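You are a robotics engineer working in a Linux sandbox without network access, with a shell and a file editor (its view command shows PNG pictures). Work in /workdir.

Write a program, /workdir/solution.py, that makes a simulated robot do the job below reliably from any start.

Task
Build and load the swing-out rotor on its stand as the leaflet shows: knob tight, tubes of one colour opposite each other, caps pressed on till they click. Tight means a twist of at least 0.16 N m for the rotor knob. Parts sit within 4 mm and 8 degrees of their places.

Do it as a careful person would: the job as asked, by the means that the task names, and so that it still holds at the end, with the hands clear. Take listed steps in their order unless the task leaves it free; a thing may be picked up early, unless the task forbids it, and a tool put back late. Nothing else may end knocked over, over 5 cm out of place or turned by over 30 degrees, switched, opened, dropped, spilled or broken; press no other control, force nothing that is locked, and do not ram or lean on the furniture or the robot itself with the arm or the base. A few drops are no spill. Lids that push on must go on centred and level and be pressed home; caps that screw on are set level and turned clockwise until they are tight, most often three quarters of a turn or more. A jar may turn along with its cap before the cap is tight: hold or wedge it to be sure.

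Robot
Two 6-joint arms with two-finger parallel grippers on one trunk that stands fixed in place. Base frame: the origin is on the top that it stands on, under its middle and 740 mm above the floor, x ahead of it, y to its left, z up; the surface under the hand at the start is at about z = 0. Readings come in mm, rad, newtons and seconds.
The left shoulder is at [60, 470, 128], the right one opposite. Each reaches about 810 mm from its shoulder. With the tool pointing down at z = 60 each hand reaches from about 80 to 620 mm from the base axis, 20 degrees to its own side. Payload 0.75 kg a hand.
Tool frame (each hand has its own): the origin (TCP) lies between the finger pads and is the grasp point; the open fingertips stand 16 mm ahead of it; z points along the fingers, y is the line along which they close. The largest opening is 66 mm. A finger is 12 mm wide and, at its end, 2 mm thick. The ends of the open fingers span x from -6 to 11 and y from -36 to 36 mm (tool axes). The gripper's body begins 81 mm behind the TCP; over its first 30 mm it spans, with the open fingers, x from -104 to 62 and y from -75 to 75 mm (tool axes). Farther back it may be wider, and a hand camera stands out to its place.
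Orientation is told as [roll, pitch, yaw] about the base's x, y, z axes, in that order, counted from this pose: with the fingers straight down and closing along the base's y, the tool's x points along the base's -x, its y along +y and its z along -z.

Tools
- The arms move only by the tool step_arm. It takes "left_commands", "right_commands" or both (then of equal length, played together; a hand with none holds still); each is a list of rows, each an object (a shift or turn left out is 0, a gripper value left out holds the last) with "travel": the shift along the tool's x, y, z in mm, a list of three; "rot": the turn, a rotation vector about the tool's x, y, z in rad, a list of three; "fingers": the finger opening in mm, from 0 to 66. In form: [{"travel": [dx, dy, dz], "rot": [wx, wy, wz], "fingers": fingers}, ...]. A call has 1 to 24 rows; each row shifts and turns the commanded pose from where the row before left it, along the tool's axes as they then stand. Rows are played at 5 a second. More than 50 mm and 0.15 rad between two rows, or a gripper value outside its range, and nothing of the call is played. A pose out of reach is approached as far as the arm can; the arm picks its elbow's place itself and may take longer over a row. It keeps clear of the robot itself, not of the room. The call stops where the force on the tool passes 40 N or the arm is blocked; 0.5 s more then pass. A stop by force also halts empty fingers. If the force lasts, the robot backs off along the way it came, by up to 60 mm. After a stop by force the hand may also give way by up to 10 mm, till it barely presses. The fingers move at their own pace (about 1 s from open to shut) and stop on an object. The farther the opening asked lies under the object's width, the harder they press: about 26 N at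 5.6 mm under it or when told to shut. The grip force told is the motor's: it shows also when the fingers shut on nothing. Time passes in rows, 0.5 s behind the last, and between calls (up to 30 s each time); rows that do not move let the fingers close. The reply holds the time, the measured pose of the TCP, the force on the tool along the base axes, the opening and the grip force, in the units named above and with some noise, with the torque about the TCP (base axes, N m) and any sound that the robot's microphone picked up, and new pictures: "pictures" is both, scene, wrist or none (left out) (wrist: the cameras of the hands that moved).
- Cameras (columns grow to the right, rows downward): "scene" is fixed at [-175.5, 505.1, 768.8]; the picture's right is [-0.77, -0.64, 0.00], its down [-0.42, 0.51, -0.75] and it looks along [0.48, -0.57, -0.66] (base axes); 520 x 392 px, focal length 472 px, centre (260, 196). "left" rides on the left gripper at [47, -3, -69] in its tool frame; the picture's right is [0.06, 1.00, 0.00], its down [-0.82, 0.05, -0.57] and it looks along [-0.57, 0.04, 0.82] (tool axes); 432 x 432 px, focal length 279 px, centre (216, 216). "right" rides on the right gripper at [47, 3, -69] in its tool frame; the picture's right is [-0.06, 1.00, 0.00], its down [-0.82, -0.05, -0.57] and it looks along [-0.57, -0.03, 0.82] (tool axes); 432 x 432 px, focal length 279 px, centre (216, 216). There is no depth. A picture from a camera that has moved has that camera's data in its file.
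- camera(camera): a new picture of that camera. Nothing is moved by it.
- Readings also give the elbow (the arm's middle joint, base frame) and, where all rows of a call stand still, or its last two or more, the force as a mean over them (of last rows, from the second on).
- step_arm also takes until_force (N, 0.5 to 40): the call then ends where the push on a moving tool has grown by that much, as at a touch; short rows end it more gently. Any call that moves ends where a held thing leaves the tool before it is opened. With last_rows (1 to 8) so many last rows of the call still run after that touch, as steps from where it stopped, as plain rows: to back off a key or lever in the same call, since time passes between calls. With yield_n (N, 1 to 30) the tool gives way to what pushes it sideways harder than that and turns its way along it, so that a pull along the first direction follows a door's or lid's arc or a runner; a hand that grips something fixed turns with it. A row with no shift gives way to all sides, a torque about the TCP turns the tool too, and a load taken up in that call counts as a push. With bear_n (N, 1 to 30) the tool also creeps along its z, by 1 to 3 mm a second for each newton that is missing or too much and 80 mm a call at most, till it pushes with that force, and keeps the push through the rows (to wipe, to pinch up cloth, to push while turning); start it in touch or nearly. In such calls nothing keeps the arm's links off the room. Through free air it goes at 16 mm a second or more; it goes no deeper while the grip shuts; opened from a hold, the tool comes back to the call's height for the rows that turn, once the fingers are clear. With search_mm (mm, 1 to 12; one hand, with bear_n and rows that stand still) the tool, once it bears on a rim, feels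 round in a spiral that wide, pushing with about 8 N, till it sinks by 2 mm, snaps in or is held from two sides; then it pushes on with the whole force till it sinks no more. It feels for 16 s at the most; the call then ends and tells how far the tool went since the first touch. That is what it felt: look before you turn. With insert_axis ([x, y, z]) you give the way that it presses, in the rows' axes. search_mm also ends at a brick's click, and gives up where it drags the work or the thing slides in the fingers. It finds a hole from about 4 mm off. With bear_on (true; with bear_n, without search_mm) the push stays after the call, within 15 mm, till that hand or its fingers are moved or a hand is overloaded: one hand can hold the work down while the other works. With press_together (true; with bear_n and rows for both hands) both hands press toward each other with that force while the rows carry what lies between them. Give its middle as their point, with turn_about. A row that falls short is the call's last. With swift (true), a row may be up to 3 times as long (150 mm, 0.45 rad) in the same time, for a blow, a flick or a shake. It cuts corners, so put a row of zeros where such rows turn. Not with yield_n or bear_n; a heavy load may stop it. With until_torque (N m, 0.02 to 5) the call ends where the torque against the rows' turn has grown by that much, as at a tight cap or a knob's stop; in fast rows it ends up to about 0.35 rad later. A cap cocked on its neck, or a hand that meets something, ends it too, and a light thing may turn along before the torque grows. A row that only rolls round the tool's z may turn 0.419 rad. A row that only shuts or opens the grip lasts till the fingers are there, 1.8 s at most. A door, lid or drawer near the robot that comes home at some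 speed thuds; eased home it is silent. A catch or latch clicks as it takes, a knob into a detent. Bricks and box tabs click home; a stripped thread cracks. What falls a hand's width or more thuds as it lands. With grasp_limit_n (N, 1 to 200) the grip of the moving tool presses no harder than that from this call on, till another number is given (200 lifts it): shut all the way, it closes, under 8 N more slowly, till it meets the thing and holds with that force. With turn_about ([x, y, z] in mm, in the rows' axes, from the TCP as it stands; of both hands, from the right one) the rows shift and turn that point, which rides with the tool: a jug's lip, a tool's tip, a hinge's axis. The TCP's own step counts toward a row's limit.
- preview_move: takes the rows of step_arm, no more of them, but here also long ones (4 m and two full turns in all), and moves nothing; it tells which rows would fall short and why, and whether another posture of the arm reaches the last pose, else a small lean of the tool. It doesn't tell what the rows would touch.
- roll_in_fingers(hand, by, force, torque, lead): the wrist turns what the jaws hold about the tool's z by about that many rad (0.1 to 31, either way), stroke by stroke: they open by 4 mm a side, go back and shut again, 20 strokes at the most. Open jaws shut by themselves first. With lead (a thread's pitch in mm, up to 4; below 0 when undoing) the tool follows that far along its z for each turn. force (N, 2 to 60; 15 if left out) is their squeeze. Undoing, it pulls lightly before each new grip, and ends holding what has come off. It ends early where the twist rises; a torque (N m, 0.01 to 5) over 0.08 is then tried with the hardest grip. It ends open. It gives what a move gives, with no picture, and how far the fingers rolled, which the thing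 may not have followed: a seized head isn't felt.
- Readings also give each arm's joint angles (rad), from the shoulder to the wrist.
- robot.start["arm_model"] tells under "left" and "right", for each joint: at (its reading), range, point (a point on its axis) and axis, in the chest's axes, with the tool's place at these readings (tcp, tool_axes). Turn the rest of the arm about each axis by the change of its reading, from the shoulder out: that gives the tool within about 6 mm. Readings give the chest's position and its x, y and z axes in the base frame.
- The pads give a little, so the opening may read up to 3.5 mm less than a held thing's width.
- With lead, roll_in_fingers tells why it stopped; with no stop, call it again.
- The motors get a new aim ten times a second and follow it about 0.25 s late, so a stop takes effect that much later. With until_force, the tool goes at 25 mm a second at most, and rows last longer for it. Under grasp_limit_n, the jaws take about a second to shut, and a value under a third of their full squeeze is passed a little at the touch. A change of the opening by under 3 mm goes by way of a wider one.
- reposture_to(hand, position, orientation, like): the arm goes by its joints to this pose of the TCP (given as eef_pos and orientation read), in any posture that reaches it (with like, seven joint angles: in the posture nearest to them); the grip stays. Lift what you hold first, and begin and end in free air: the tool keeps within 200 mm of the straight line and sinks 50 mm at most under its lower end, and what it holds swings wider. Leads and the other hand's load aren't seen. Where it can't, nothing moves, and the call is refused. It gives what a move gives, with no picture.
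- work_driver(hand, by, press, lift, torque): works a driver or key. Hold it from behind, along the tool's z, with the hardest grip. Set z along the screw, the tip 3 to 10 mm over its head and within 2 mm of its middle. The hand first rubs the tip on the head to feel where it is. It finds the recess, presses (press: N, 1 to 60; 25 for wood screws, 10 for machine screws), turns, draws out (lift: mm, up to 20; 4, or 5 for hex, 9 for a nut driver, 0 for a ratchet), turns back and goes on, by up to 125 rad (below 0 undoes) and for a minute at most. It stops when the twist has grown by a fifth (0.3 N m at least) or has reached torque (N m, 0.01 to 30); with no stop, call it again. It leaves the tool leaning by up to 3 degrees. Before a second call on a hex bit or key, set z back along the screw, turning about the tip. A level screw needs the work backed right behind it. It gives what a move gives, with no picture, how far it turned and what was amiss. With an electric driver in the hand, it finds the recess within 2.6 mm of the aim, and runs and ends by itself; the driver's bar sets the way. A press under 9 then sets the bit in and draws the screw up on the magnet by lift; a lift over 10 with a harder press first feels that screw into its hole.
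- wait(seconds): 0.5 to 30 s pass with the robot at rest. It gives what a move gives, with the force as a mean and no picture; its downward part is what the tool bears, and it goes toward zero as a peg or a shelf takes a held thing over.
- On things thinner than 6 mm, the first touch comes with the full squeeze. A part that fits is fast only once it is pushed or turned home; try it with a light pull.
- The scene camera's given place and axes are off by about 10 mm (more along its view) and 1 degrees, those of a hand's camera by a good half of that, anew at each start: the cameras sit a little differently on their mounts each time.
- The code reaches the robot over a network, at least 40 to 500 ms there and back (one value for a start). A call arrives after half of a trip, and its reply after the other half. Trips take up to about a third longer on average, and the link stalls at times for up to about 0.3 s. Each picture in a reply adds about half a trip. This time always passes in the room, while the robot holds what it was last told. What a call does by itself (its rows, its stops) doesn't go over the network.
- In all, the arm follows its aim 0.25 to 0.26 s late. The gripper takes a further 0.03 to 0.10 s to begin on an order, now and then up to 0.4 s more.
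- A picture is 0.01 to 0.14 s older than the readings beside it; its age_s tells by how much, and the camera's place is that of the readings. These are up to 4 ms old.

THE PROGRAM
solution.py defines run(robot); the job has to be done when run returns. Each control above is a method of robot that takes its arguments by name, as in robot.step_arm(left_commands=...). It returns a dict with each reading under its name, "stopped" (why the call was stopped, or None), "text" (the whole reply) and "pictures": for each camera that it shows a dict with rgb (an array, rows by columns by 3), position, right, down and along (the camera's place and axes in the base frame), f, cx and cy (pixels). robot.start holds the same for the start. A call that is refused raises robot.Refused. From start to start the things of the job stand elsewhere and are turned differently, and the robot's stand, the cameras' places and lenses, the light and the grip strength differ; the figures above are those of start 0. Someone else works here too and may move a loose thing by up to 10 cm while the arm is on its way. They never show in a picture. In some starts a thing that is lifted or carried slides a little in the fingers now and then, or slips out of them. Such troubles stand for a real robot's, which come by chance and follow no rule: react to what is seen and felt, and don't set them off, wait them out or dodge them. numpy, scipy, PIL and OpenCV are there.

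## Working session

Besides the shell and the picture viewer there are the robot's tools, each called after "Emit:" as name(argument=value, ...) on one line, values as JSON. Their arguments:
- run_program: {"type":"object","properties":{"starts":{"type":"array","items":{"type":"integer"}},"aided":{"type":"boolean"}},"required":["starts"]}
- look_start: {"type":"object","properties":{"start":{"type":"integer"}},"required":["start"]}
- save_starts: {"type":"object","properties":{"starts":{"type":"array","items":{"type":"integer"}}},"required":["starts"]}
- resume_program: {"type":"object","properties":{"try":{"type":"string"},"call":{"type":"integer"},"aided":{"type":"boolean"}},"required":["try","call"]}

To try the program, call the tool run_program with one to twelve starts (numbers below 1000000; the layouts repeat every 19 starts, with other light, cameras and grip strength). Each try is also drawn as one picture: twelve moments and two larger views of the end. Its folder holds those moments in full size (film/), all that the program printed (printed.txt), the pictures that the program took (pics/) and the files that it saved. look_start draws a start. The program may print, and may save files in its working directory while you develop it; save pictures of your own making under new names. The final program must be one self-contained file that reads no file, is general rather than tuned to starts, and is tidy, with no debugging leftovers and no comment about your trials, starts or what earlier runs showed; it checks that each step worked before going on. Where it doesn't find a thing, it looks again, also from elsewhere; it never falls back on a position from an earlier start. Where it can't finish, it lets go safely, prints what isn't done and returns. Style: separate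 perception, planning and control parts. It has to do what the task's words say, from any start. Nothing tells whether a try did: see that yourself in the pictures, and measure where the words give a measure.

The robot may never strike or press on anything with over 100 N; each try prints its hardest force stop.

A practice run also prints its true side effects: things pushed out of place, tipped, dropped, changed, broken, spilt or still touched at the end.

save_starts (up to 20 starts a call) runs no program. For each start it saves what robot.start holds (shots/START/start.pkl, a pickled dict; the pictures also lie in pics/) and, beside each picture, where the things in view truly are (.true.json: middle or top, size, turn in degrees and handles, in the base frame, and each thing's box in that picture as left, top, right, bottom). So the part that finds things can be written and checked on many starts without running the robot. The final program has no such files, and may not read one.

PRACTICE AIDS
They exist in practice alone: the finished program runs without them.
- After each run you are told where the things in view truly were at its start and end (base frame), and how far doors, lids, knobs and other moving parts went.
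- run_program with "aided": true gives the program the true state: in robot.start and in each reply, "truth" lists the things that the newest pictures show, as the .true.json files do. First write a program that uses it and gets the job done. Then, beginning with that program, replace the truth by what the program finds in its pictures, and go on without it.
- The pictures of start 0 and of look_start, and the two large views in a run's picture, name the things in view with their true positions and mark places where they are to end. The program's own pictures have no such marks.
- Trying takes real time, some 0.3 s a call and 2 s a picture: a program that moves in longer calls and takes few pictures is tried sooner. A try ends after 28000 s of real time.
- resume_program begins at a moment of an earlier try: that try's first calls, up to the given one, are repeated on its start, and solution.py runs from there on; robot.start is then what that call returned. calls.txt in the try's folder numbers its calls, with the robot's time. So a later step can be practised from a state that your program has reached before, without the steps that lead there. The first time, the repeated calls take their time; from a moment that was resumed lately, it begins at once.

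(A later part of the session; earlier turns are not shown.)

```bash
cd /workdir && cat > dev/p.sh <<'E'
#!/bin/bash
# p.sh RUN lo hi [grep-regex] [exclude-regex]
awk -v lo=$2 -v hi=$3 '{if(match($0,/^\[[0-9]+/)){n=substr($0,2,RLENGTH-1)+0} if(n>=lo&&n<=hi&&$0!~/^ *$/)print}' /workdir/runs/$1/printed.txt | sed -E 's/^\[([0-9]+) [0-9]+s\] +/\1 /' | grep -E "${4:-.}" | grep -vE "${5:-others \[\]}" | cut -c1-${W:-130}
E
chmod +x dev/p.sh; for s in 15 17 6 9 4; do echo == $s; awk '/TAKE cap/{c++} c>=1&&c<=5' runs/015_start$s/printed.txt | sed -E 's/^\[([0-9]+) [0-9]+s\] +/\1 /' | grep -E 'TAKE|press|snap|SETTLE|force on' | grep -v Trouble | head -$([ $s = 9 ] && echo 14 || echo 27) | sed -E 's/TAKE cap \([^)]*\) lean/TAKE/' | cut -c1-75; done
```

```text
== 15
529 TAKE 0 right tilt 10 cost 1.34 to (399.4 -65.7 100.3)
  !! 551 step_arm ['heard: snap']
557 SETTLE cap (-0.7 -0.0 2.0) 0.70 0.68 118
557 TAKE 0 right tilt 10 cost 1.26 to (470.7 -139.3 99.5)
  !! 574 step_arm ['heard: snap']
576 press 12 (1.2 1.1 81.8) [-0.8, 0.4, 16.5]
577 press 17 (1.8 1.0 81.0) [1.4, 1.1, 26.5]
578 press 22 (1.9 1.1 80.9) [-6.3, -3.6, 27.7]
579 press 27 (2.1 1.2 80.7) [-6.5, -5.1, 33.6]
580 press 32 (2.3 1.0 79.9) [-6.4, -5.8, 37.3]
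586 SETTLE cap (1.0 1.2 1.7) 0.22 0.67 118
586 TAKE 0 right tilt 10 cost 1.29 to (470.7 -139.3 99.5)
595 press 12 (0.5 0.9 81.6) [-4.4, -3.6, 16.3]
596 press 17 (0.6 1.0 81.3) [-5.6, -6.1, 22.6]
597 press 22 (0.6 0.9 81.2) [-7.2, -7.0, 26.5]
598 press 27 (0.7 0.5 80.8) [-8.8, -7.9, 30.6]
599 press 32 (0.8 0.3 80.0) [-11.0, -8.3, 36.2]
605 SETTLE cap (0.8 1.0 1.4) 0.30 0.68 118
605 TAKE 0 right tilt 10 cost 1.29 to (470.7 -139.3 99.5)
614 press 12 (0.6 1.1 81.4) [-2.9, -3.2, 17.4]
615 press 17 (0.7 1.2 81.3) [-5.5, -5.3, 22.0]
616 press 22 (0.7 1.3 81.1) [-7.3, -5.5, 26.8]
617 press 27 (0.8 1.4 80.9) [-3.4, -2.8, 36.3]
618 press 32 (0.8 1.5 80.6) [-6.1, -5.5, 37.3]
624 SETTLE cap (0.4 1.4 1.5) 0.76 0.62 119
624 TAKE 0 right tilt 10 cost 1.29 to (470.7 -139.3 99.5)
633 press 12 (0.4 2.2 81.3) [-2.5, -3.3, 16.9]
== 17
680 TAKE 0 right tilt 10 cost 1.65 to (400.1 -19.7 100.3)
  !! 700 step_arm ['heard: snap']
708 SETTLE cap (-0.9 -0.5 1.6) 1.85 0.77 119
708 TAKE 0 right tilt 10 cost 1.37 to (472.8 -91.3 100.3)
  !! 728 step_arm ['heard: snap']
728 press 12 (0.5 0.0 80.7) [2.1, 1.3, 19.3]
734 SETTLE cap (-0.0 -0.4 1.9) 0.28 0.79 120
734 TAKE 0 right tilt 0 cost 1.16 to (328.9 -93.0 100.3)
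  !! 750 step_arm ['heard: snap']
758 SETTLE cap (0.2 0.2 1.5) 0.52 0.72 118
758 TAKE 0 right tilt 0 cost 1.17 to (403.4 -164.3 100.0)
  !! 775 step_arm ['heard: snap']
783 SETTLE cap (-0.1 0.2 1.9) 0.68 0.76 96
== 6
110 TAKE 0 right tilt 0 cost 1.09 to (454.0 -540.0 0.0)
129 TAKE rotor (408.8 133.3 19.0) lean 0 right tilt 40 cost 3.55 to (398.8 
153 SETTLE rotor (-0.5 0.6 0.5) 0.16 0.83 413
153 TAKE collar (385.4 -399.2 5.7) lean 0 right tilt 10 cost 1.68 to (398.8
178 SETTLE collar (-0.1 -0.1 -0.4) 0.51 0.89 79
178 TAKE knob (452.6 -322.5 13.4) lean 0 right tilt 0 cost 1.20 to (399.0 -
233 SETTLE knob (-0.1 0.1 0.2) 1.62 0.80 93
233 TAKE bucket (249.9 -207.0 45.1) lean 0 right tilt 0 cost 1.50 to (470.8
259 SETTLE bucket (-0.3 -1.0 -0.3) 0.17 0.81 161
259 TAKE bucket (142.5 -135.9 45.0) lean 0 right tilt 0 cost 1.51 to (398.6
284 SETTLE bucket (-0.8 -0.7 -0.3) 0.29 0.81 154
284 TAKE bucket (209.9 -57.6 45.4) lean 0 right tilt 0 cost 1.47 to (398.6 
309 SETTLE bucket (-0.2 -0.7 -0.9) 0.10 0.83 112
309 TAKE bucket (313.3 -328.3 45.2) lean 0 right tilt 0 cost 1.45 to (327.1
337 SETTLE bucket (0.3 -0.2 -0.6) 0.12 0.85 148
337 TAKE adapter (163.1 -224.3 49.6) lean 0 right tilt 10 cost 1.33 to (470
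366 SETTLE adapter (-0.1 -1.1 0.7) 0.36 0.84 92
366 TAKE adapter (306.9 -26.6 49.6) lean 0 right tilt 10 cost 1.33 to (398.
390 SETTLE adapter (0.1 0.5 -0.1) 0.28 0.86 92
390 TAKE adapter (370.6 -473.9 49.6) lean 0 right tilt 0 cost 1.17 to (398.
414 SETTLE adapter (-1.4 0.7 1.4) 0.37 0.81 92
414 TAKE adapter (210.6 -552.9 49.5) lean 0 right tilt 0 cost 1.26 to (327.
442 SETTLE adapter (0.1 -0.0 1.3) 0.69 0.86 92
442 TAKE red tube (217.9 147.9 64.3) lean 2 right tilt 30 cost 2.56 to (399
469 SETTLE red tube (0.0 -0.5 0.5) 0.45 0.80 81
469 TAKE blue tube (166.6 81.5 64.3) lean 2 right tilt 10 cost 1.69 to (470
499 SETTLE blue tube (0.3 -0.0 -0.2) 0.60 0.85 78
== 9
538 TAKE 0 right tilt 10 cost 1.26 to (472.0 -142.0 101.1)
  !! 556 step_arm ['heard: snap']
558 press 12 (-0.3 0.2 80.9) [-2.8, -2.0, 15.6]
559 press 17 (-0.5 0.3 78.1) [0.7, 0.5, 20.5]
560 press 22 (-2.2 -1.3 64.0) [2.0, 1.9, 19.2]
561 press 27 (-2.3 -1.7 61.0) [-0.9, -0.3, 32.1]
  !! 562 step_arm ['stopped in row 3 (right hand): the force on the tool pa
635 TAKE 2 right tilt 0 cost 1.64 to (471.5 -143.1 101.0)
644 press 12 (-2.4 -2.2 60.4) [-2.9, -3.2, 16.2]
645 press 17 (-2.4 -2.1 60.0) [1.9, 0.9, 25.7]
646 press 22 (-2.4 -2.0 60.0) [-8.7, -7.7, 26.8]
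647 press 27 (-2.3 -1.9 59.7) [-6.1, -4.0, 34.4]
  !! 648 step_arm ['stopped in row 3 (right hand): the force on the tool pa
721 TAKE 3 right tilt 0 cost 1.95 to (471.5 -143.1 101.0)
== 4
91 TAKE 0 right tilt 0 cost 1.12 to (346.0 -396.0 0.0)
111 TAKE bucket (198.8 -184.2 18.2) lean 90 right tilt 60 cost 8.84 to (282
132 TAKE rotor (311.7 123.8 19.1) lean 0 right tilt 20 cost 2.09 to (296.9 
156 SETTLE rotor (-0.0 0.1 -0.2) 0.21 0.76 451
156 TAKE collar (109.9 -280.3 5.8) lean 0 right tilt 0 cost 1.52 to (296.9 
181 SETTLE collar (0.1 -0.7 -0.6) 0.34 0.88 70
181 TAKE knob (103.9 -107.8 13.4) lean 0 right tilt 0 cost 1.23 to (296.9 -
236 SETTLE knob (0.3 0.3 -0.6) 0.33 0.81 94
236 TAKE bucket (233.7 -380.6 45.3) lean 0 right tilt 0 cost 1.46 to (297.7
386 TAKE bucket (233.3 -381.0 45.2) lean 0 right tilt 0 cost 1.55 to (299.3
423 SETTLE bucket (0.1 0.7 -0.1) 1.26 0.73 172
423 TAKE bucket (201.1 0.4 45.1) lean 0 right tilt 0 cost 1.50 to (368.6 -1
504 SETTLE bucket (0.3 0.2 0.4) 1.36 0.39 659
504 SETTLE bucket (0.0 -0.7 -1.4) 0.45 0.32 619
504 SETTLE bucket (-0.7 -0.1 -2.9) 0.84 0.35 566
504 TAKE bucket (125.3 -186.4 44.4) lean 0 right tilt 0 cost 1.49 to (368.6
532 SETTLE bucket (0.4 1.2 1.0) 0.94 0.63 168
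532 TAKE bucket (202.1 -0.6 45.2) lean 0 right tilt 10 cost 1.68 to (225.3 
558 SETTLE bucket (0.1 -0.7 -0.1) 1.25 0.58 143
558 TAKE bucket (281.7 -309.7 45.0) lean 0 right tilt 0 cost 1.49 to (295.6
583 SETTLE bucket (-0.0 -0.1 -0.7) 0.52 0.72 141
583 TAKE adapter (327.5 -502.2 49.5) lean 0 right tilt 0 cost 1.21 to (300.
719 TAKE adapter (326.7 -504.1 49.4) lean 0 right tilt 0 cost 1.25 to (300.
764 SETTLE adapter (-1.4 0.5 -0.3) 0.41 0.84 92
764 TAKE adapter (372.5 -71.9 49.4) lean 0 right tilt 0 cost 1.27 to (368.9
788 SETTLE adapter (-1.0 0.7 -0.7) 0.10 0.86 92
788 TAKE adapter (253.9 -449.9 49.3) lean 0 right tilt 0 cost 1.25 to (225.
```

```bash
cd /workdir && W=90 dev/p.sh 015_start15 113 140 'moved|BLOCK|SETT|seat'; echo; W=90 dev/p.sh 015_start17 435 480 'TAKE|held|moved|BLOCK|SETT|seat'; echo;  W=90 dev/p.sh 015_start4 236 272 'TAKE|held|moved|BLOCK|SETT|seat'; echo;  W=90 dev/p.sh 015_start4 583 612 'TAKE|held|moved|BLOCK|SETT|seat'
```

```text
123 seat stand (0.2 0.1 0.1 0.0 -0.0 0.0) 0.81 50
124 moved 144.20 (2.2 3.8 -11.4 1.3 0.7 0.6) F [-3.6, 5.5, -5.4]
125 moved 117.20 (0.3 -0.5 -4.4 0.5 0.2 -0.3) F [9.0, -16.8, -3.6]
126 moved 102.20 (1.4 -0.8 7.8 -0.5 -0.2 0.1) F [7.2, -10.1, -0.5]
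126 BLOCKED
127 moved 152.20 (-0.8 -0.3 0.6 -0.5 0.1 0.1) F [-7.0, 13.0, -7.3]
130 seat stand (0.1 0.0 0.1 0.0 0.0 -0.1) 0.79 68
131 moved 144.30 (-1.0 -0.1 -1.7 0.1 0.2 -0.2) F [8.3, -16.2, -1.8]
132 moved 117.30 (2.1 -1.6 -1.1 -0.1 0.0 0.3) F [10.0, -15.6, -2.8]
133 moved 152.30 (0.6 -0.1 1.5 -0.2 0.4 0.4) F [-6.9, 12.0, -6.5]
134 moved 144.30 (0.8 -0.9 -0.2 0.0 -0.1 0.0) F [8.7, -15.3, -1.4]
135 moved 117.30 (-0.9 0.9 0.4 0.1 -0.0 -0.1) F [9.4, -14.6, -3.3]
136 moved 102.30 (-0.4 0.8 -2.3 -0.0 0.0 0.2) F [0.9, -4.0, -1.2]
137 moved 92.30 (-0.3 0.8 -1.7 -0.1 0.0 -0.0) F [1.6, -2.4, -2.3]
138 moved 76.30 (0.2 0.5 0.5 -0.4 -0.1 0.1) F [0.4, -1.3, 0.2]

439 SETTLE adapter (-0.9 0.0 -0.9) 0.09 0.52 138
439 TAKE red tube (252.5 213.7 64.3) lean 1 left tilt 30 cost 2.55 to (399.6 -19.9 29.9)
451 held (-4.7 -0.2 2.7 0.1 -2.3 -0.2) 0.65 99 20.40
451 seat adapter (-0.2 -0.6 -0.0 0.0 0.0 0.0) 0.59 46
452 moved 135.90 (-0.5 1.5 -0.3 0.2 0.1 0.0) F [-6.3, 10.3, -5.6]
453 moved 127.90 (-0.2 0.7 2.2 -0.1 -0.1 0.1) F [7.8, -10.9, 4.2]
454 moved 112.90 (0.5 -1.5 8.9 -0.9 -0.6 0.1) F [3.4, -4.8, 4.4]
454 BLOCKED
455 moved 143.90 (0.0 -0.7 -1.5 -0.0 -0.1 -0.1) F [-6.7, 10.4, -6.4]
458 held (-0.4 0.4 0.7 -0.2 0.1 0.2) 0.71 100 20.40
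458 seat adapter (0.1 -0.2 -0.0 0.0 0.0 -0.0) 0.52 46
459 moved 135.90 (-0.8 0.6 0.8 -0.1 0.4 0.0) F [7.0, -10.6, 4.5]
460 moved 127.90 (0.0 -0.5 0.7 -0.2 -0.2 0.1) F [7.0, -10.0, 4.0]
461 moved 112.90 (-0.1 -2.6 8.6 -0.9 -0.5 0.0) F [5.9, -8.4, 6.0]
461 BLOCKED
462 moved 143.90 (-1.4 -1.5 -1.7 -0.3 0.1 -0.3) F [-7.4, 9.7, -5.8]
465 held (1.9 0.2 -1.0 -0.0 1.3 0.1) 0.73 99 20.40
465 seat adapter (0.6 -0.5 -0.1 -0.0 0.0 0.0) 0.60 47
466 moved 135.90 (0.5 0.7 1.0 0.1 -0.0 -0.1) F [7.8, -10.5, 3.9]
467 moved 127.90 (0.4 0.4 0.1 0.1 -0.0 -0.1) F [7.5, -10.5, 4.1]
468 moved 112.90 (0.4 -2.1 8.8 -0.8 -0.5 0.0) F [6.4, -9.3, 7.1]
468 BLOCKED
469 moved 143.90 (-1.7 -2.0 -0.4 -0.3 0.3 0.1) F [-6.8, 8.6, -5.3]
472 held (1.4 0.1 -0.4 0.0 0.9 -0.0) 0.70 96 20.40
472 seat adapter (0.6 -0.3 -0.0 -0.0 -0.0 0.0) 0.57 46
473 moved 135.80 (-1.6 -0.9 0.0 -0.0 0.0 -0.2) F [5.2, -8.2, 1.9]
474 moved 127.80 (-1.3 -0.7 -1.2 0.1 0.1 -0.1) F [6.7, -10.1, 4.0]
475 moved 143.80 (0.5 -0.3 -2.6 0.3 0.2 0.2) F [-8.0, 11.0, -5.9]
476 moved 135.80 (-0.8 -0.0 0.5 -0.1 0.0 -0.1) F [6.7, -10.8, 4.8]
477 moved 127.80 (-0.3 0.1 -0.2 -0.1 0.1 -0.1) F [7.1, -10.5, 3.0]
478 moved 112.80 (2.5 -0.1 8.5 -0.6 -0.8 -0.0) F [6.5, -7.8, 5.0]
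478 BLOCKED
479 moved 143.80 (1.2 1.1 -1.0 0.1 0.1 -0.1) F [-5.9, 9.2, -5.2]

236 SETTLE knob (0.3 0.3 -0.6) 0.33 0.81 94
236 TAKE bucket (233.7 -380.6 45.3) lean 0 right tilt 0 cost 1.46 to (297.7 -70.8 20.6)
249 held (0.1 0.1 -0.3 0.3 0.0 0.2) 0.74 138 36.40
249 seat rotor (-0.3 0.1 -0.1 0.0 0.0 -0.0) 0.80 272
250 moved 107.60 (0.6 0.2 -0.8 -0.2 -0.1 0.2) F [5.4, 8.1, 1.0]
251 moved 99.60 (0.2 0.4 -0.0 -0.1 -0.0 0.3) F [4.9, 7.4, 0.8]
252 moved 84.60 (0.5 0.1 0.7 0.2 0.0 0.1) F [4.5, 6.9, 0.9]
253 moved 36.60 (-0.0 -0.3 0.1 0.1 0.1 -0.1) F [0.5, 0.5, 0.5]
254 moved 20.60 (0.6 0.1 9.4 0.4 -0.2 -0.1) F [-0.5, -3.2, 16.8]
254 BLOCKED
255 moved 115.60 (0.6 -0.8 -0.1 -0.0 -0.2 -0.1) F [-3.1, -7.3, -3.9]
258 held (-1.7 -0.3 0.3 0.3 -1.1 -0.1) 0.76 138 36.40
258 seat rotor (-0.1 -0.4 -0.0 -0.0 0.0 -0.2) 0.78 269
259 moved 107.50 (0.6 -0.4 -0.8 -0.0 0.1 0.3) F [1.4, 1.5, 1.3]
260 moved 99.50 (0.7 -0.2 -1.2 -0.0 0.0 -0.1) F [3.6, 4.7, 1.2]
261 moved 84.50 (0.7 0.6 1.4 0.1 -0.1 -0.0) F [2.9, 3.8, 0.3]
262 moved 36.50 (-0.4 -0.1 0.6 -0.1 0.1 0.2) F [1.0, 1.2, 2.1]
263 moved 20.50 (0.8 1.6 8.6 0.5 -0.3 0.5) F [1.5, -0.5, 14.2]
263 BLOCKED
264 moved 115.50 (0.3 0.2 0.5 0.1 -0.2 -0.2) F [-4.6, -7.5, -4.4]
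267 held (1.0 0.2 -0.1 -0.0 0.7 0.2) 0.70 135 36.40
267 seat rotor (0.2 -0.1 0.1 -0.0 0.0 -0.6) 0.80 275
268 moved 107.60 (-1.0 0.0 -0.9 -0.1 0.3 0.2) F [1.6, 2.9, 1.8]
269 moved 99.60 (0.0 -1.0 0.6 -0.3 0.1 -0.0) F [5.8, 8.2, 1.0]
270 moved 84.60 (-0.0 -0.1 1.2 -0.1 -0.0 -0.2) F [4.7, 6.7, 0.8]
271 moved 36.60 (-0.7 0.9 0.2 0.1 -0.1 0.3) F [0.4, 1.3, 1.2]
272 moved 20.60 (1.2 1.7 7.6 0.3 -0.5 0.4) F [1.6, 1.1, 13.7]
272 BLOCKED

583 SETTLE bucket (-0.0 -0.1 -0.7) 0.52 0.72 141
583 TAKE adapter (327.5 -502.2 49.5) lean 0 right tilt 0 cost 1.21 to (300.5 -70.6 24.3)
596 held (0.3 0.2 -0.0 -0.1 0.1 -0.0) 0.81 118 28.20
596 seat bucket (-0.4 0.1 0.1 0.0 -0.0 0.3) 0.46 129
597 moved 123.30 (0.5 0.7 -0.3 0.2 -0.1 0.1) F [0.7, 0.6, 1.9]
598 moved 115.30 (-0.5 0.1 -0.4 0.0 0.1 0.1) F [5.6, 8.2, 2.5]
599 moved 100.30 (-0.2 0.4 9.1 0.6 -0.3 0.1) F [2.3, 5.0, 7.9]
599 BLOCKED
600 moved 131.30 (-0.3 0.4 -0.3 -0.1 0.0 0.1) F [-4.2, -7.3, -4.3]
603 held (-0.1 0.0 0.1 -0.1 0.0 -0.0) 0.77 118 28.20
603 seat bucket (-0.5 0.4 0.0 0.0 -0.0 -0.4) 0.47 129
604 moved 123.30 (-0.4 0.1 0.4 0.0 0.1 0.1) F [4.9, 8.6, 2.7]
605 moved 115.30 (1.1 0.1 1.0 0.1 -0.1 -0.0) F [4.4, 8.4, 1.9]
606 moved 100.30 (1.5 -0.1 8.7 0.7 -0.6 -0.0) F [3.1, 5.2, 8.4]
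606 BLOCKED
607 moved 131.30 (0.4 0.1 -0.4 0.1 -0.3 0.0) F [-4.8, -7.7, -3.9]
610 held (-0.3 0.1 -0.2 -0.1 -0.2 -0.0) 0.77 118 28.20
610 seat bucket (-0.3 0.3 0.1 0.0 -0.0 -0.3) 0.46 128
611 moved 123.30 (0.7 -0.6 -0.4 -0.3 -0.0 -0.0) F [4.5, 8.6, 2.3]
612 moved 115.30 (0.7 -0.3 0.0 -0.1 -0.1 0.1) F [5.5, 8.5, 2.7]
```

```bash
cd /workdir && wc -l src/*.py && cat src/00_head.py src/10_geometry.py src/20_shapes.py src/25_body.py
```

```text
    18 src/00_head.py
   173 src/10_geometry.py
   236 src/20_shapes.py
    52 src/25_body.py
   142 src/30_views.py
   102 src/35_fitting.py
   163 src/40_calibration.py
   170 src/45_search.py
   148 src/48_scene.py
   315 src/50_planning.py
   175 src/60_control.py
   297 src/65_skills.py
    83 src/70_job.py
  2074 total
"""Builds and loads a swing-out centrifuge rotor with two arms.

The file has five parts: geometry, perception, planning, control and the job itself.
Lengths are in mm, angles in rad, and poses are 4 x 4 matrices in the base frame.
"""
import itertools
import math
from contextlib import suppress
from dataclasses import dataclass, replace
from functools import cached_property

import cv2
import numpy as np
from scipy import sparse
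from scipy.sparse.csgraph import connected_components, dijkstra
from scipy.spatial.distance import cdist
from scipy.spatial.transform import Rotation

# ======================================================================================
# Geometry: poses and arm kinematics
# ======================================================================================

DEG = math.pi / 180
UP = np.array([0.0, 0.0, 1.0])
SIDES = ("left", "right")


def shift(x=0.0, y=0.0, z=0.0):
    """Pure translations; the arguments may be arrays."""
    position = np.stack(np.broadcast_arrays(x, y, z), axis=-1)
    result = np.zeros(position.shape[:-1] + (4, 4)) + np.eye(4)
    result[..., :3, 3] = position
    return result


def turn(axis, angle):
    """Pure rotations about "x", "y" or "z"; the angle may be an array."""
    i, j = {"x": (1, 2), "y": (2, 0), "z": (0, 1)}[axis]
    result = np.zeros(np.shape(angle) + (4, 4)) + np.eye(4)
    result[..., i, i] = result[..., j, j] = np.cos(angle)
    result[..., j, i] = np.sin(angle)
    result[..., i, j] = -result[..., j, i]
    return result


def make_pose(rotation, position):
    result = np.eye(4)
    result[:3, :3] = rotation
    result[:3, 3] = position
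    return result


def inverse(pose):
    return make_pose(pose[:3, :3].T, -pose[:3, :3].T @ pose[:3, 3])


def apply(pose, points):
    """Carries points by a pose, or by each of a stack of poses."""
    points = np.asarray(points, float)
    if pose.ndim == 2:
        return points @ pose[:3, :3].T + pose[:3, 3]
    return points @ pose[:, :3, :3].transpose(0, 2, 1) + pose[:, None, :3, 3]


def nudge(pose, delta):
    """Shifts a pose by delta[:3] and turns it about its origin by the vector delta[3:]."""
    delta = np.asarray(delta, float)
    return make_pose(cv2.Rodrigues(delta[3:])[0] @ pose[:3, :3], pose[:3, 3] + delta[:3])


def difference(pose, origin):
    """The nudge that leads from origin to pose."""
    spin = Rotation.from_matrix(pose[:3, :3] @ origin[:3, :3].T).as_rotvec()
    return np.r_[pose[:3, 3] - origin[:3, 3], spin]


def norm(vectors):
    return np.sqrt(np.sum(np.square(vectors), axis=-1))


def unit(vectors):
    vectors = np.asarray(vectors, float)
    return vectors / np.maximum(norm(vectors), 1e-9)[..., None]


def bearing(vector):
    return math.atan2(vector[1], vector[0])


def wrap(angle, period=2 * math.pi):
    return (angle + period / 2) % period - period / 2


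def lean(pose):
    """The angle between a pose's z axis and the vertical."""
    return math.acos(float(np.clip(pose[2, 2], -1, 1)))


def levelled(pose, height):
    """A nearly upright pose made plumb about the point of its axis at that height."""
    return shift(*apply(pose, [0, 0, height]) - height * UP) @ turn("z", bearing(pose[:, 0]))


FINGERS_DOWN = turn("y", math.pi)


def hand_attitude(heading, tilt, roll=0.0):
    """Fingers down and rolled about the vertical, then tilted to point toward a heading."""
    return turn("z", heading) @ turn("y", -np.asarray(tilt)) @ turn("z", roll) @ FINGERS_DOWN


class Chain:
    """Kinematics of one arm: waist, shoulder, elbow, forearm roll, wrist pitch, wrist roll."""

    LOWER = np.array([-3.0, -1.75, 0.33, -2.9, 0.22, -2.97])
    UPPER = np.array([3.0, 1.17, 3.00, 2.9, 2.12, 2.97])
    LINK = 300.0
    ELBOW_SETBACK = 59.55
    HAND_LENGTH = 199.75

    def __init__(self, shoulder, offsets=(0.0,) * 6):
        self.shoulder = shoulder
        self.offsets = np.array(offsets)

    def frames(self, joints):
        """Poses of the upper arm, the forearm and the tool."""
        q = np.moveaxis(joints + self.offsets, -1, 0)
        upper = self.shoulder @ turn("z", q[0]) @ turn("y", q[1])
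        fore = upper @ shift(self.ELBOW_SETBACK, 0, self.LINK) @ turn("y", q[2] - math.pi / 2)
        wrist = fore @ shift(self.LINK) @ turn("x", q[3]) @ turn("y", q[4]) @ turn("x", q[5])
        return upper, fore, wrist @ shift(self.HAND_LENGTH) @ turn("y", math.pi / 2)

    def tool(self, joints):
        return self.frames(joints)[2]

    def solve(self, tool):
        """Joint angles for one tool pose or a stack of them (elbow up, wrist bent down)."""
        local = inverse(self.shoulder) @ tool
        x, y, z = np.moveaxis(local[..., :3, 3] - self.HAND_LENGTH * local[..., :3, 2], -1, 0)
        upper, fore = math.hypot(self.ELBOW_SETBACK, self.LINK), self.LINK
        setback = math.atan2(self.ELBOW_SETBACK, self.LINK)
        cosine = np.clip((x * x + y * y + z * z - upper**2 - fore**2) / (2 * upper * fore), -1, 1)
        bend = np.arccos(cosine)
        waist = np.arctan2(y, x)
        rise = np.arctan2(np.hypot(x, y), z) - np.arctan2(fore * np.sin(bend), upper + fore * cosine)
        rest = turn("y", math.pi / 2 - rise - bend) @ turn("z", -waist) @ local @ turn("y", -math.pi / 2)
        joints = [waist, rise - setback, bend + setback,
                  np.arctan2(rest[..., 1, 0], -rest[..., 2, 0]),
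                  np.arccos(np.clip(rest[..., 0, 0], -1, 1)),
                  np.arctan2(rest[..., 0, 1], rest[..., 0, 2])]
        return np.stack(joints, axis=-1) - self.offsets

    @classmethod
    def slack(cls, joints):
        """How far the joints stay from their limits; below 0 the pose is out of reach."""
        return np.minimum(joints - cls.LOWER, cls.UPPER - joints).min(axis=-1)

    def jacobian(self, joints):
        tools = self.tool(joints + np.vstack([np.zeros(6), 1e-5 * np.eye(6)]))
        return np.array([difference(tool, tools[0]) for tool in tools[1:]]).T / 1e-5


class Readings:
    """Translates between one arm's raw readings and joint angles."""

    def __init__(self, start, side):
        self.side = side
        model = start["arm_model"][side]
        self.chain = Chain(shift(*np.add(model["point"][1], [0, 0, start["chest position"][2]])))
        mirror = model["axis"][0][2]
        self.signs = np.array([mirror, 1, 1, mirror, 1, mirror])

    def tool(self, reply):
        attitude = Rotation.from_euler("xyz", reply[self.side + "_orientation"]).as_matrix()
        return make_pose(attitude, reply[self.side + "_eef_pos"]) @ FINGERS_DOWN

    def joints(self, reply):
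        """The coarsely told joint angles, sharpened by the finely told tool pose."""
        told = np.delete(reply[self.side + "_joint angles"], 2) * self.signs
        weight = np.array([10, 10, 10, 2000, 2000, 2000.0])
        system = np.vstack([self.chain.jacobian(told) * weight[:, None], 700 * np.eye(6)])
        error = np.r_[difference(self.tool(reply), self.chain.tool(told)) * weight, np.zeros(6)]
        return told + np.linalg.lstsq(system, error, rcond=None)[0]

    def posture_request(self, joints):
        tool = self.chain.tool(joints)
        attitude = Rotation.from_matrix((tool @ FINGERS_DOWN)[:3, :3]).as_euler("xyz")
        return {"hand": self.side, "position": tool[:3, 3].tolist(), "orientation": attitude.tolist(),
                "like": np.insert(joints * self.signs, 2, 0.0).tolist()}


# ======================================================================================
# Geometry: the parts
# ======================================================================================

def ring(radius, height, count=28):
    """Points and tangents of a level circle, as rows of six numbers."""
    angle = (np.arange(count) + 0.5) * 2 * math.pi / count
    cosine, sine = np.cos(angle), np.sin(angle)
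    return np.column_stack([radius * cosine, radius * sine, np.full(count, height), -sine, cosine, np.zeros(count)])


def line(start, end, spacing=7.0):
    """Points and tangents of a straight edge."""
    along = np.subtract(end, start)
    count = max(round(norm(along) / spacing), 1)
    return np.hstack([start + (np.arange(count)[:, None] + 0.5) / count * along, np.tile(unit(along), (count, 1))])


def loop(*corners):
    return np.vstack([line(a, b) for a, b in zip(corners, corners[1:] + corners[:1])])


def carry_edges(pose, edges):
    return np.hstack([apply(pose, edges[:, :3]), edges[:, 3:] @ pose[:3, :3].T])


def crossing(start, along, low, high):
    """Where rays enter and leave a slab, as shares of their length."""
    along = np.where(np.abs(along) < 1e-9, 1e-9, along)
    first, second = (low - start) / along, (high - start) / along
    return np.minimum(first, second), np.maximum(first, second)


class Drum:
    """A solid cylinder about the z axis of its pose."""

    def __init__(self, radius, low, high, pose=np.eye(4)):
        self.radius, self.low, self.high = radius, low, high
        self.pose, self.inward = pose, inverse(pose)

    def flanks(self, eye):
        """The two straight edges of the silhouette."""
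        eye = apply(self.inward, eye)
        half = math.acos(self.radius / max(norm(eye[:2]), self.radius))
        edge = line((self.radius, 0, self.low), (self.radius, 0, self.high), min(self.radius, 6.0))
        return np.vstack([carry_edges(self.pose @ turn("z", bearing(eye) + side), edge) for side in (-half, half)])

    def hides(self, points, eye, growth):
        start = apply(self.inward, points)
        along = apply(self.inward, eye) - start
        enter, leave = crossing(start[:, 2], along[:, 2], self.low - growth, self.high + growth)
        squared = np.sum(along[:, :2] ** 2, axis=1) + 1e-9
        nearest = -np.sum(start[:, :2] * along[:, :2], axis=1) / squared
        spread = nearest**2 - (np.sum(start[:, :2] ** 2, axis=1) - (self.radius + growth) ** 2) / squared
        half = np.sqrt(np.maximum(spread, 0))
        return np.maximum(np.maximum(enter, nearest - half), 0) < np.minimum(np.minimum(leave, nearest + half), 1)

    def distance(self, points):
        local = apply(self.inward, points)
        sideways = norm(local[..., :2]) - self.radius
        lengthways = np.maximum(self.low - local[..., 2], local[..., 2] - self.high)
        return np.hypot(np.maximum(sideways, 0), np.maximum(lengthways, 0))


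class Block:
    """A solid box along the axes of its pose."""

    def __init__(self, corner, opposite, pose=np.eye(4)):
        self.low, self.high = np.minimum(corner, opposite), np.maximum(corner, opposite)
        self.inward = inverse(pose)

    def flanks(self, eye):
        return np.zeros((0, 6))

    def hides(self, points, eye, growth):
        start = apply(self.inward, points)
        enter, leave = crossing(start, apply(self.inward, eye) - start, self.low - growth, self.high + growth)
        return np.maximum(enter.max(axis=1), 0) < np.minimum(leave.min(axis=1), 1)

    def distance(self, points):
        local = apply(self.inward, points)
        return norm(local - np.clip(local, self.low, self.high))


@dataclass(eq=False)
class Shape:
    """A kind of part. Its origin is the middle of its foot, and z is its axis."""

    name: str
    number: int
    radius: float
    height: float
    solids: list
    edges: list
    colour: str
    colour_points: list
    period: float = 0.0  # the turn after which it looks the same; 0 if it is round
    opaque: bool = True

    def hides(self, points, eye, growth):
        return np.any([solid.hides(points, eye, growth) for solid in self.solids], axis=0)

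    def outline(self, eye):
        """The edges that an eye sees, all in the part's own axes."""
        edges = np.vstack(self.edges + [solid.flanks(eye) for solid in self.solids])
        return edges[~self.hides(edges[:, :3], eye, -0.3)]


QUARTERS = turn("z", np.arange(4) * math.pi / 2)
PIN_HEIGHT = 68.5
PIN_AXES = shift(z=PIN_HEIGHT) @ turn("x", np.array([-0.5, 0.5]) * math.pi)


def rotor_shape():
    solids, edges = [Drum(19, 12, 38)], [ring(19, 38)]
    for quarter in QUARTERS:
        solids.append(Block((0, -30, 0), (42, 30, 12), quarter))
        own = [line((42, -20, 12), (42, 20, 12)), line((8.4, -8.4, 38), (8.4, 8.4, 38), 5),
               carry_edges(shift(30, 30), ring(12, 12, 12)[:3])]
        for inner, outer in ((20.3, 28.8), (-20.3, -28.8)):
            solids += [Block((40, inner, 0), (83.5, outer, 10), quarter), Block((40, inner, 10), (65, outer, 20), quarter),
                       Block((78.5, inner, 10), (83.5, outer, 20), quarter)]
            own += [loop((near, inner, 20), (far, inner, 20), (far, outer, 20), (near, outer, 20))
                    for near, far in ((40, 64.5), (79, 83.5))]
            own += [line((42, y, 0), (83.5, y, 0)) for y in (inner, outer)]
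            own += [line((83.5, y, 0), (83.5, y, 20)) for y in (inner, outer)] + [line((83.5, inner, 0), (83.5, outer, 0))]
        edges.append(carry_edges(quarter, np.vstack(own)))
    marks = apply(QUARTERS, [(28, 0, 12), (55, 24.5, 15), (55, -24.5, 15)]).reshape(-1, 3)
    return Shape("rotor", 1, 88, 38, solids, edges, "grey", marks, math.pi / 2)


def tube_shape(colour):
    return Shape(colour + " tube", 2, 10.5, 120, [Drum(10.5, 110.5, 120), Drum(7.8, 20, 110.5)],
                 [ring(10.5, 120, 20), ring(10.5, 110.5, 20)], colour, ring(4, 115, 4)[:, :3])


STAND = Shape("stand", 1, 57.5, 134,
              [Drum(57.5, 0, 8), Drum(20, 8, 76.3), Block((-8, -8, 76), (8, 8, 112)), Drum(4.9, 114, 133)],
              [ring(57.5, 8, 48), ring(57.5, 0, 48), ring(20, 76.3), ring(4, 134, 10)]
              + [carry_edges(quarter, line((8, 8, 77), (8, 8, 111), 4)) for quarter in QUARTERS],
              "black", ring(42, 8, 12)[:, :3], math.pi / 2)
ROTOR = rotor_shape()
COLLAR = Shape("collar", 1, 16, 12, [Drum(15.9, 0, 12)], [ring(15.9, 12), ring(15.9, 0), ring(6.1, 12, 14)],
               "yellow", ring(11, 8, 6)[:, :3])
KNOB = Shape("knob", 1, 19, 28, [Drum(18.7, 12.5, 27.5), Drum(13, 0, 12.5)], [ring(18.6, 27.5), ring(18.7, 12.5)],
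             "black", ring(11, 20, 6)[:, :3])
BUCKET = Shape("bucket", 4, 19, 90, [Drum(19, 0, 90)] + [Drum(3.4, 19, 28, axis) for axis in PIN_AXES],
               [ring(19, 90), ring(19, 0), ring(15.9, 89.8, 16)] + [carry_edges(axis, ring(3.4, 28, 6)) for axis in PIN_AXES],
               "dark", line((0, 0, 0), (0, 0, 90), 15)[:, :3], math.pi)
ADAPTER = Shape("adapter", 4, 14.8, 99, [Drum(14.8, 0, 99)], [ring(14.8, 99), ring(14.8, 0), ring(9.4, 98.8, 14)],
                "yellow", line((0, 0, 0), (0, 0, 99), 16)[:, :3])
TUBES = (tube_shape("red"), tube_shape("blue"))
CAP = Shape("cap", 4, 22, 55, [Drum(20.8, 6.5, 54.5), Drum(22.3, 0, 6.5)], [ring(20.7, 54.5), ring(22.3, 0)],
            "milky", np.vstack([ring(10, height, 3) for height in (15, 30, 45)])[:, :3], opaque=False)
RACK = Shape("rack", 1, 90, 50, [Block((-84, -20, 0), (84, 20, 50))],
             [loop((-84, -20, 50), (84, -20, 50), (84, 20, 50), (-84, 20, 50))],
             "grey", line((-84, 14, 50), (84, 14, 50), 28)[:, :3], math.pi)
LEAFLET_SLANT = turn("y", 30 * DEG)
LEAFLET = Shape("leaflet", 1, 340, 266, [Block((0, -210, 0), (100, 210, 307), LEAFLET_SLANT)],
                [carry_edges(LEAFLET_SLANT, loop((0, -210, 7), (0, 210, 7), (0, 210, 307), (0, -210, 307)))],
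                "grey", apply(LEAFLET_SLANT, line((0, -240, 100), (0, 240, 100), 80)[:, :3]), 2 * math.pi)
WALL = Shape("wall", 2, 3000, 1500, [Block((0, -2000, 0), (1000, 2000, 1500))], [], "grey", [], opaque=False)


@dataclass(eq=False)
class Part:
    """One thing in the room."""

    shape: Shape
    pose: np.ndarray
    seat: "Part" = None  # what it has been mounted on
    fastened: bool = False  # screwed tight or clicked home

    @property
    def foot(self):
        return self.pose[:3, 3]

    @property
    def middle(self):
        return self.foot + self.pose[:3, 2] * self.shape.height / 2

    @property
    def top(self):
        return self.foot + self.pose[:3, 2] * self.shape.height

    @property
    def perched(self):
        """Whether it rests on something else than the table or the rack's floor."""
        upright = abs(self.pose[2, 2])
        if upright > 0.7:
            return upright < 0.99 or self.middle[2] > self.shape.height / 2 + 8
        return upright > 0.07 or self.middle[2] > self.shape.radius + 3

    @property
    def size(self):
        """The radius of a ball about the middle that holds the part."""
        return math.hypot(self.shape.radius, self.shape.height / 2)

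    def hides(self, points, eye):
        inward = inverse(self.pose)
        return self.shape.hides(apply(inward, points), apply(inward, eye), 0.7)

    def distance(self, points):
        local = apply(inverse(self.pose), points)
        return np.min([solid.distance(local) for solid in self.shape.solids], axis=0)


# The leaflet's steps in order: the parts, what carries them, and where they belong in its axes.
LEAFLET_STEPS = [
    ((ROTOR,), STAND, [shift(z=76.3)]),
    ((COLLAR,), ROTOR, [shift(z=38)]),
    ((KNOB,), COLLAR, [shift(z=12)]),
    ((BUCKET,), ROTOR, QUARTERS @ shift(71.7, 0, 12.9 - PIN_HEIGHT)),
    ((ADAPTER,), BUCKET, [shift(z=3.5)]),
    (TUBES, ADAPTER, [shift(z=5)]),
    ((CAP,), BUCKET, [shift(z=80)]),
]


@dataclass(eq=False)
class Place:
    """Where one part belongs."""

    shapes: tuple
    seat: Part
    pose: np.ndarray


class Trouble(Exception):
    """A step did not work out."""


class NoWay(Trouble):
    """A move was not begun, because it cannot be made."""


# ======================================================================================
# Geometry: the robot's body
# ======================================================================================

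WIDE_OPEN = 66.0
PINCH_POINT = np.array([2.5, 0, 8])  # the middle of the finger pads in tool axes

# Balls (x, y, z, radius) that cover the links, with room to spare everywhere but at the fingers.
FINGER_BALLS = np.array([(1, 1, 14, 2), (6, 1, 14, 2), (-0.5, 3, 7, 3.5), (6.5, 3, 7, 3.5), (-2, 4.5, -1, 5.5), (7, 4.5, -1, 5.5),
                         (-5, 7, -12, 8), (9, 7, -12, 8), (-9, 9, -25, 11), (11, 9, -25, 11),
                         (-15, 12, -41, 14), (15, 12, -41, 14), (-17, 13, -60, 17), (17, 13, -60, 17)])
HAND_BALLS = np.array([(x, y, -87, 23) for x in (-17, 12) for y in (-62, -31, 0, 31, 62)]
                      + [(-95, 0, -112, 38), (-55, 0, -115, 35), (50, 0, -82, 22), (0, 0, -120, 40),
                         (0, 0, -155, 46), (0, 0, -200, 42)])
FOREARM_BALLS = np.array([(x, 0, 0, 40) for x in range(45, 300, 45)])
UPPER_ARM_BALLS = np.array([(0, 0, z, 38) for z in (160, 200, 240)]
                           + [(x, y, z, r) for x, z, r in ((10, 285, 30), (60, 300, 34)) for y in (-30, 30)])
TRUNK = Shape("trunk", 1, 600, 900,
              [Drum(55, 0, 110), Drum(32, 0, 900)]
              + [Drum(radius, 0, height, shift(60, y)) for y in (-470, 470) for radius, height in ((102, 22), (68, 160))]
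              + [Block((-200, y - 100, 0), (60, y + 100, 22)) for y in (-470, 470)]
              + [Block((-200, y - 60, 0), (60, y + 60, 80)) for y in (-470, 470)], [], "dark", [])


@dataclass
class Balls:
    centres: np.ndarray
    radii: np.ndarray

    def hides(self, points, eye):
        along = points - eye
        share = np.clip((self.centres - eye) @ along.T / np.sum(along**2, axis=1), 0, 1)
        return np.any(norm(eye + share[..., None] * along - self.centres[:, None]) < self.radii[:, None], axis=0)

    def distance(self, points):
        return np.min(cdist(points, self.centres) - self.radii, axis=1)


def arm_balls(chain, joints, opening):
    """The balls of an arm in one posture, or in each of a stack of postures."""
    upper, fore, tool = chain.frames(joints)
    finger = FINGER_BALLS + [0, opening / 2, 0, 0]
    links = [(tool, finger), (tool, finger * [1, -1, 1, 1]), (tool, HAND_BALLS), (fore, FOREARM_BALLS), (upper, UPPER_ARM_BALLS)]
    return Balls(np.concatenate([apply(frame, balls[:, :3]) for frame, balls in links], axis=-2),
                 np.concatenate([balls[:, 3] for _, balls in links]))


def skin(shape):
    """Points all over the outside of a part."""
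    return np.vstack([shape.outline(np.array(eye))[::5, :3] for eye in ((400, 0, -200), (-200, 350, 200), (-200, -350, 0))])
```

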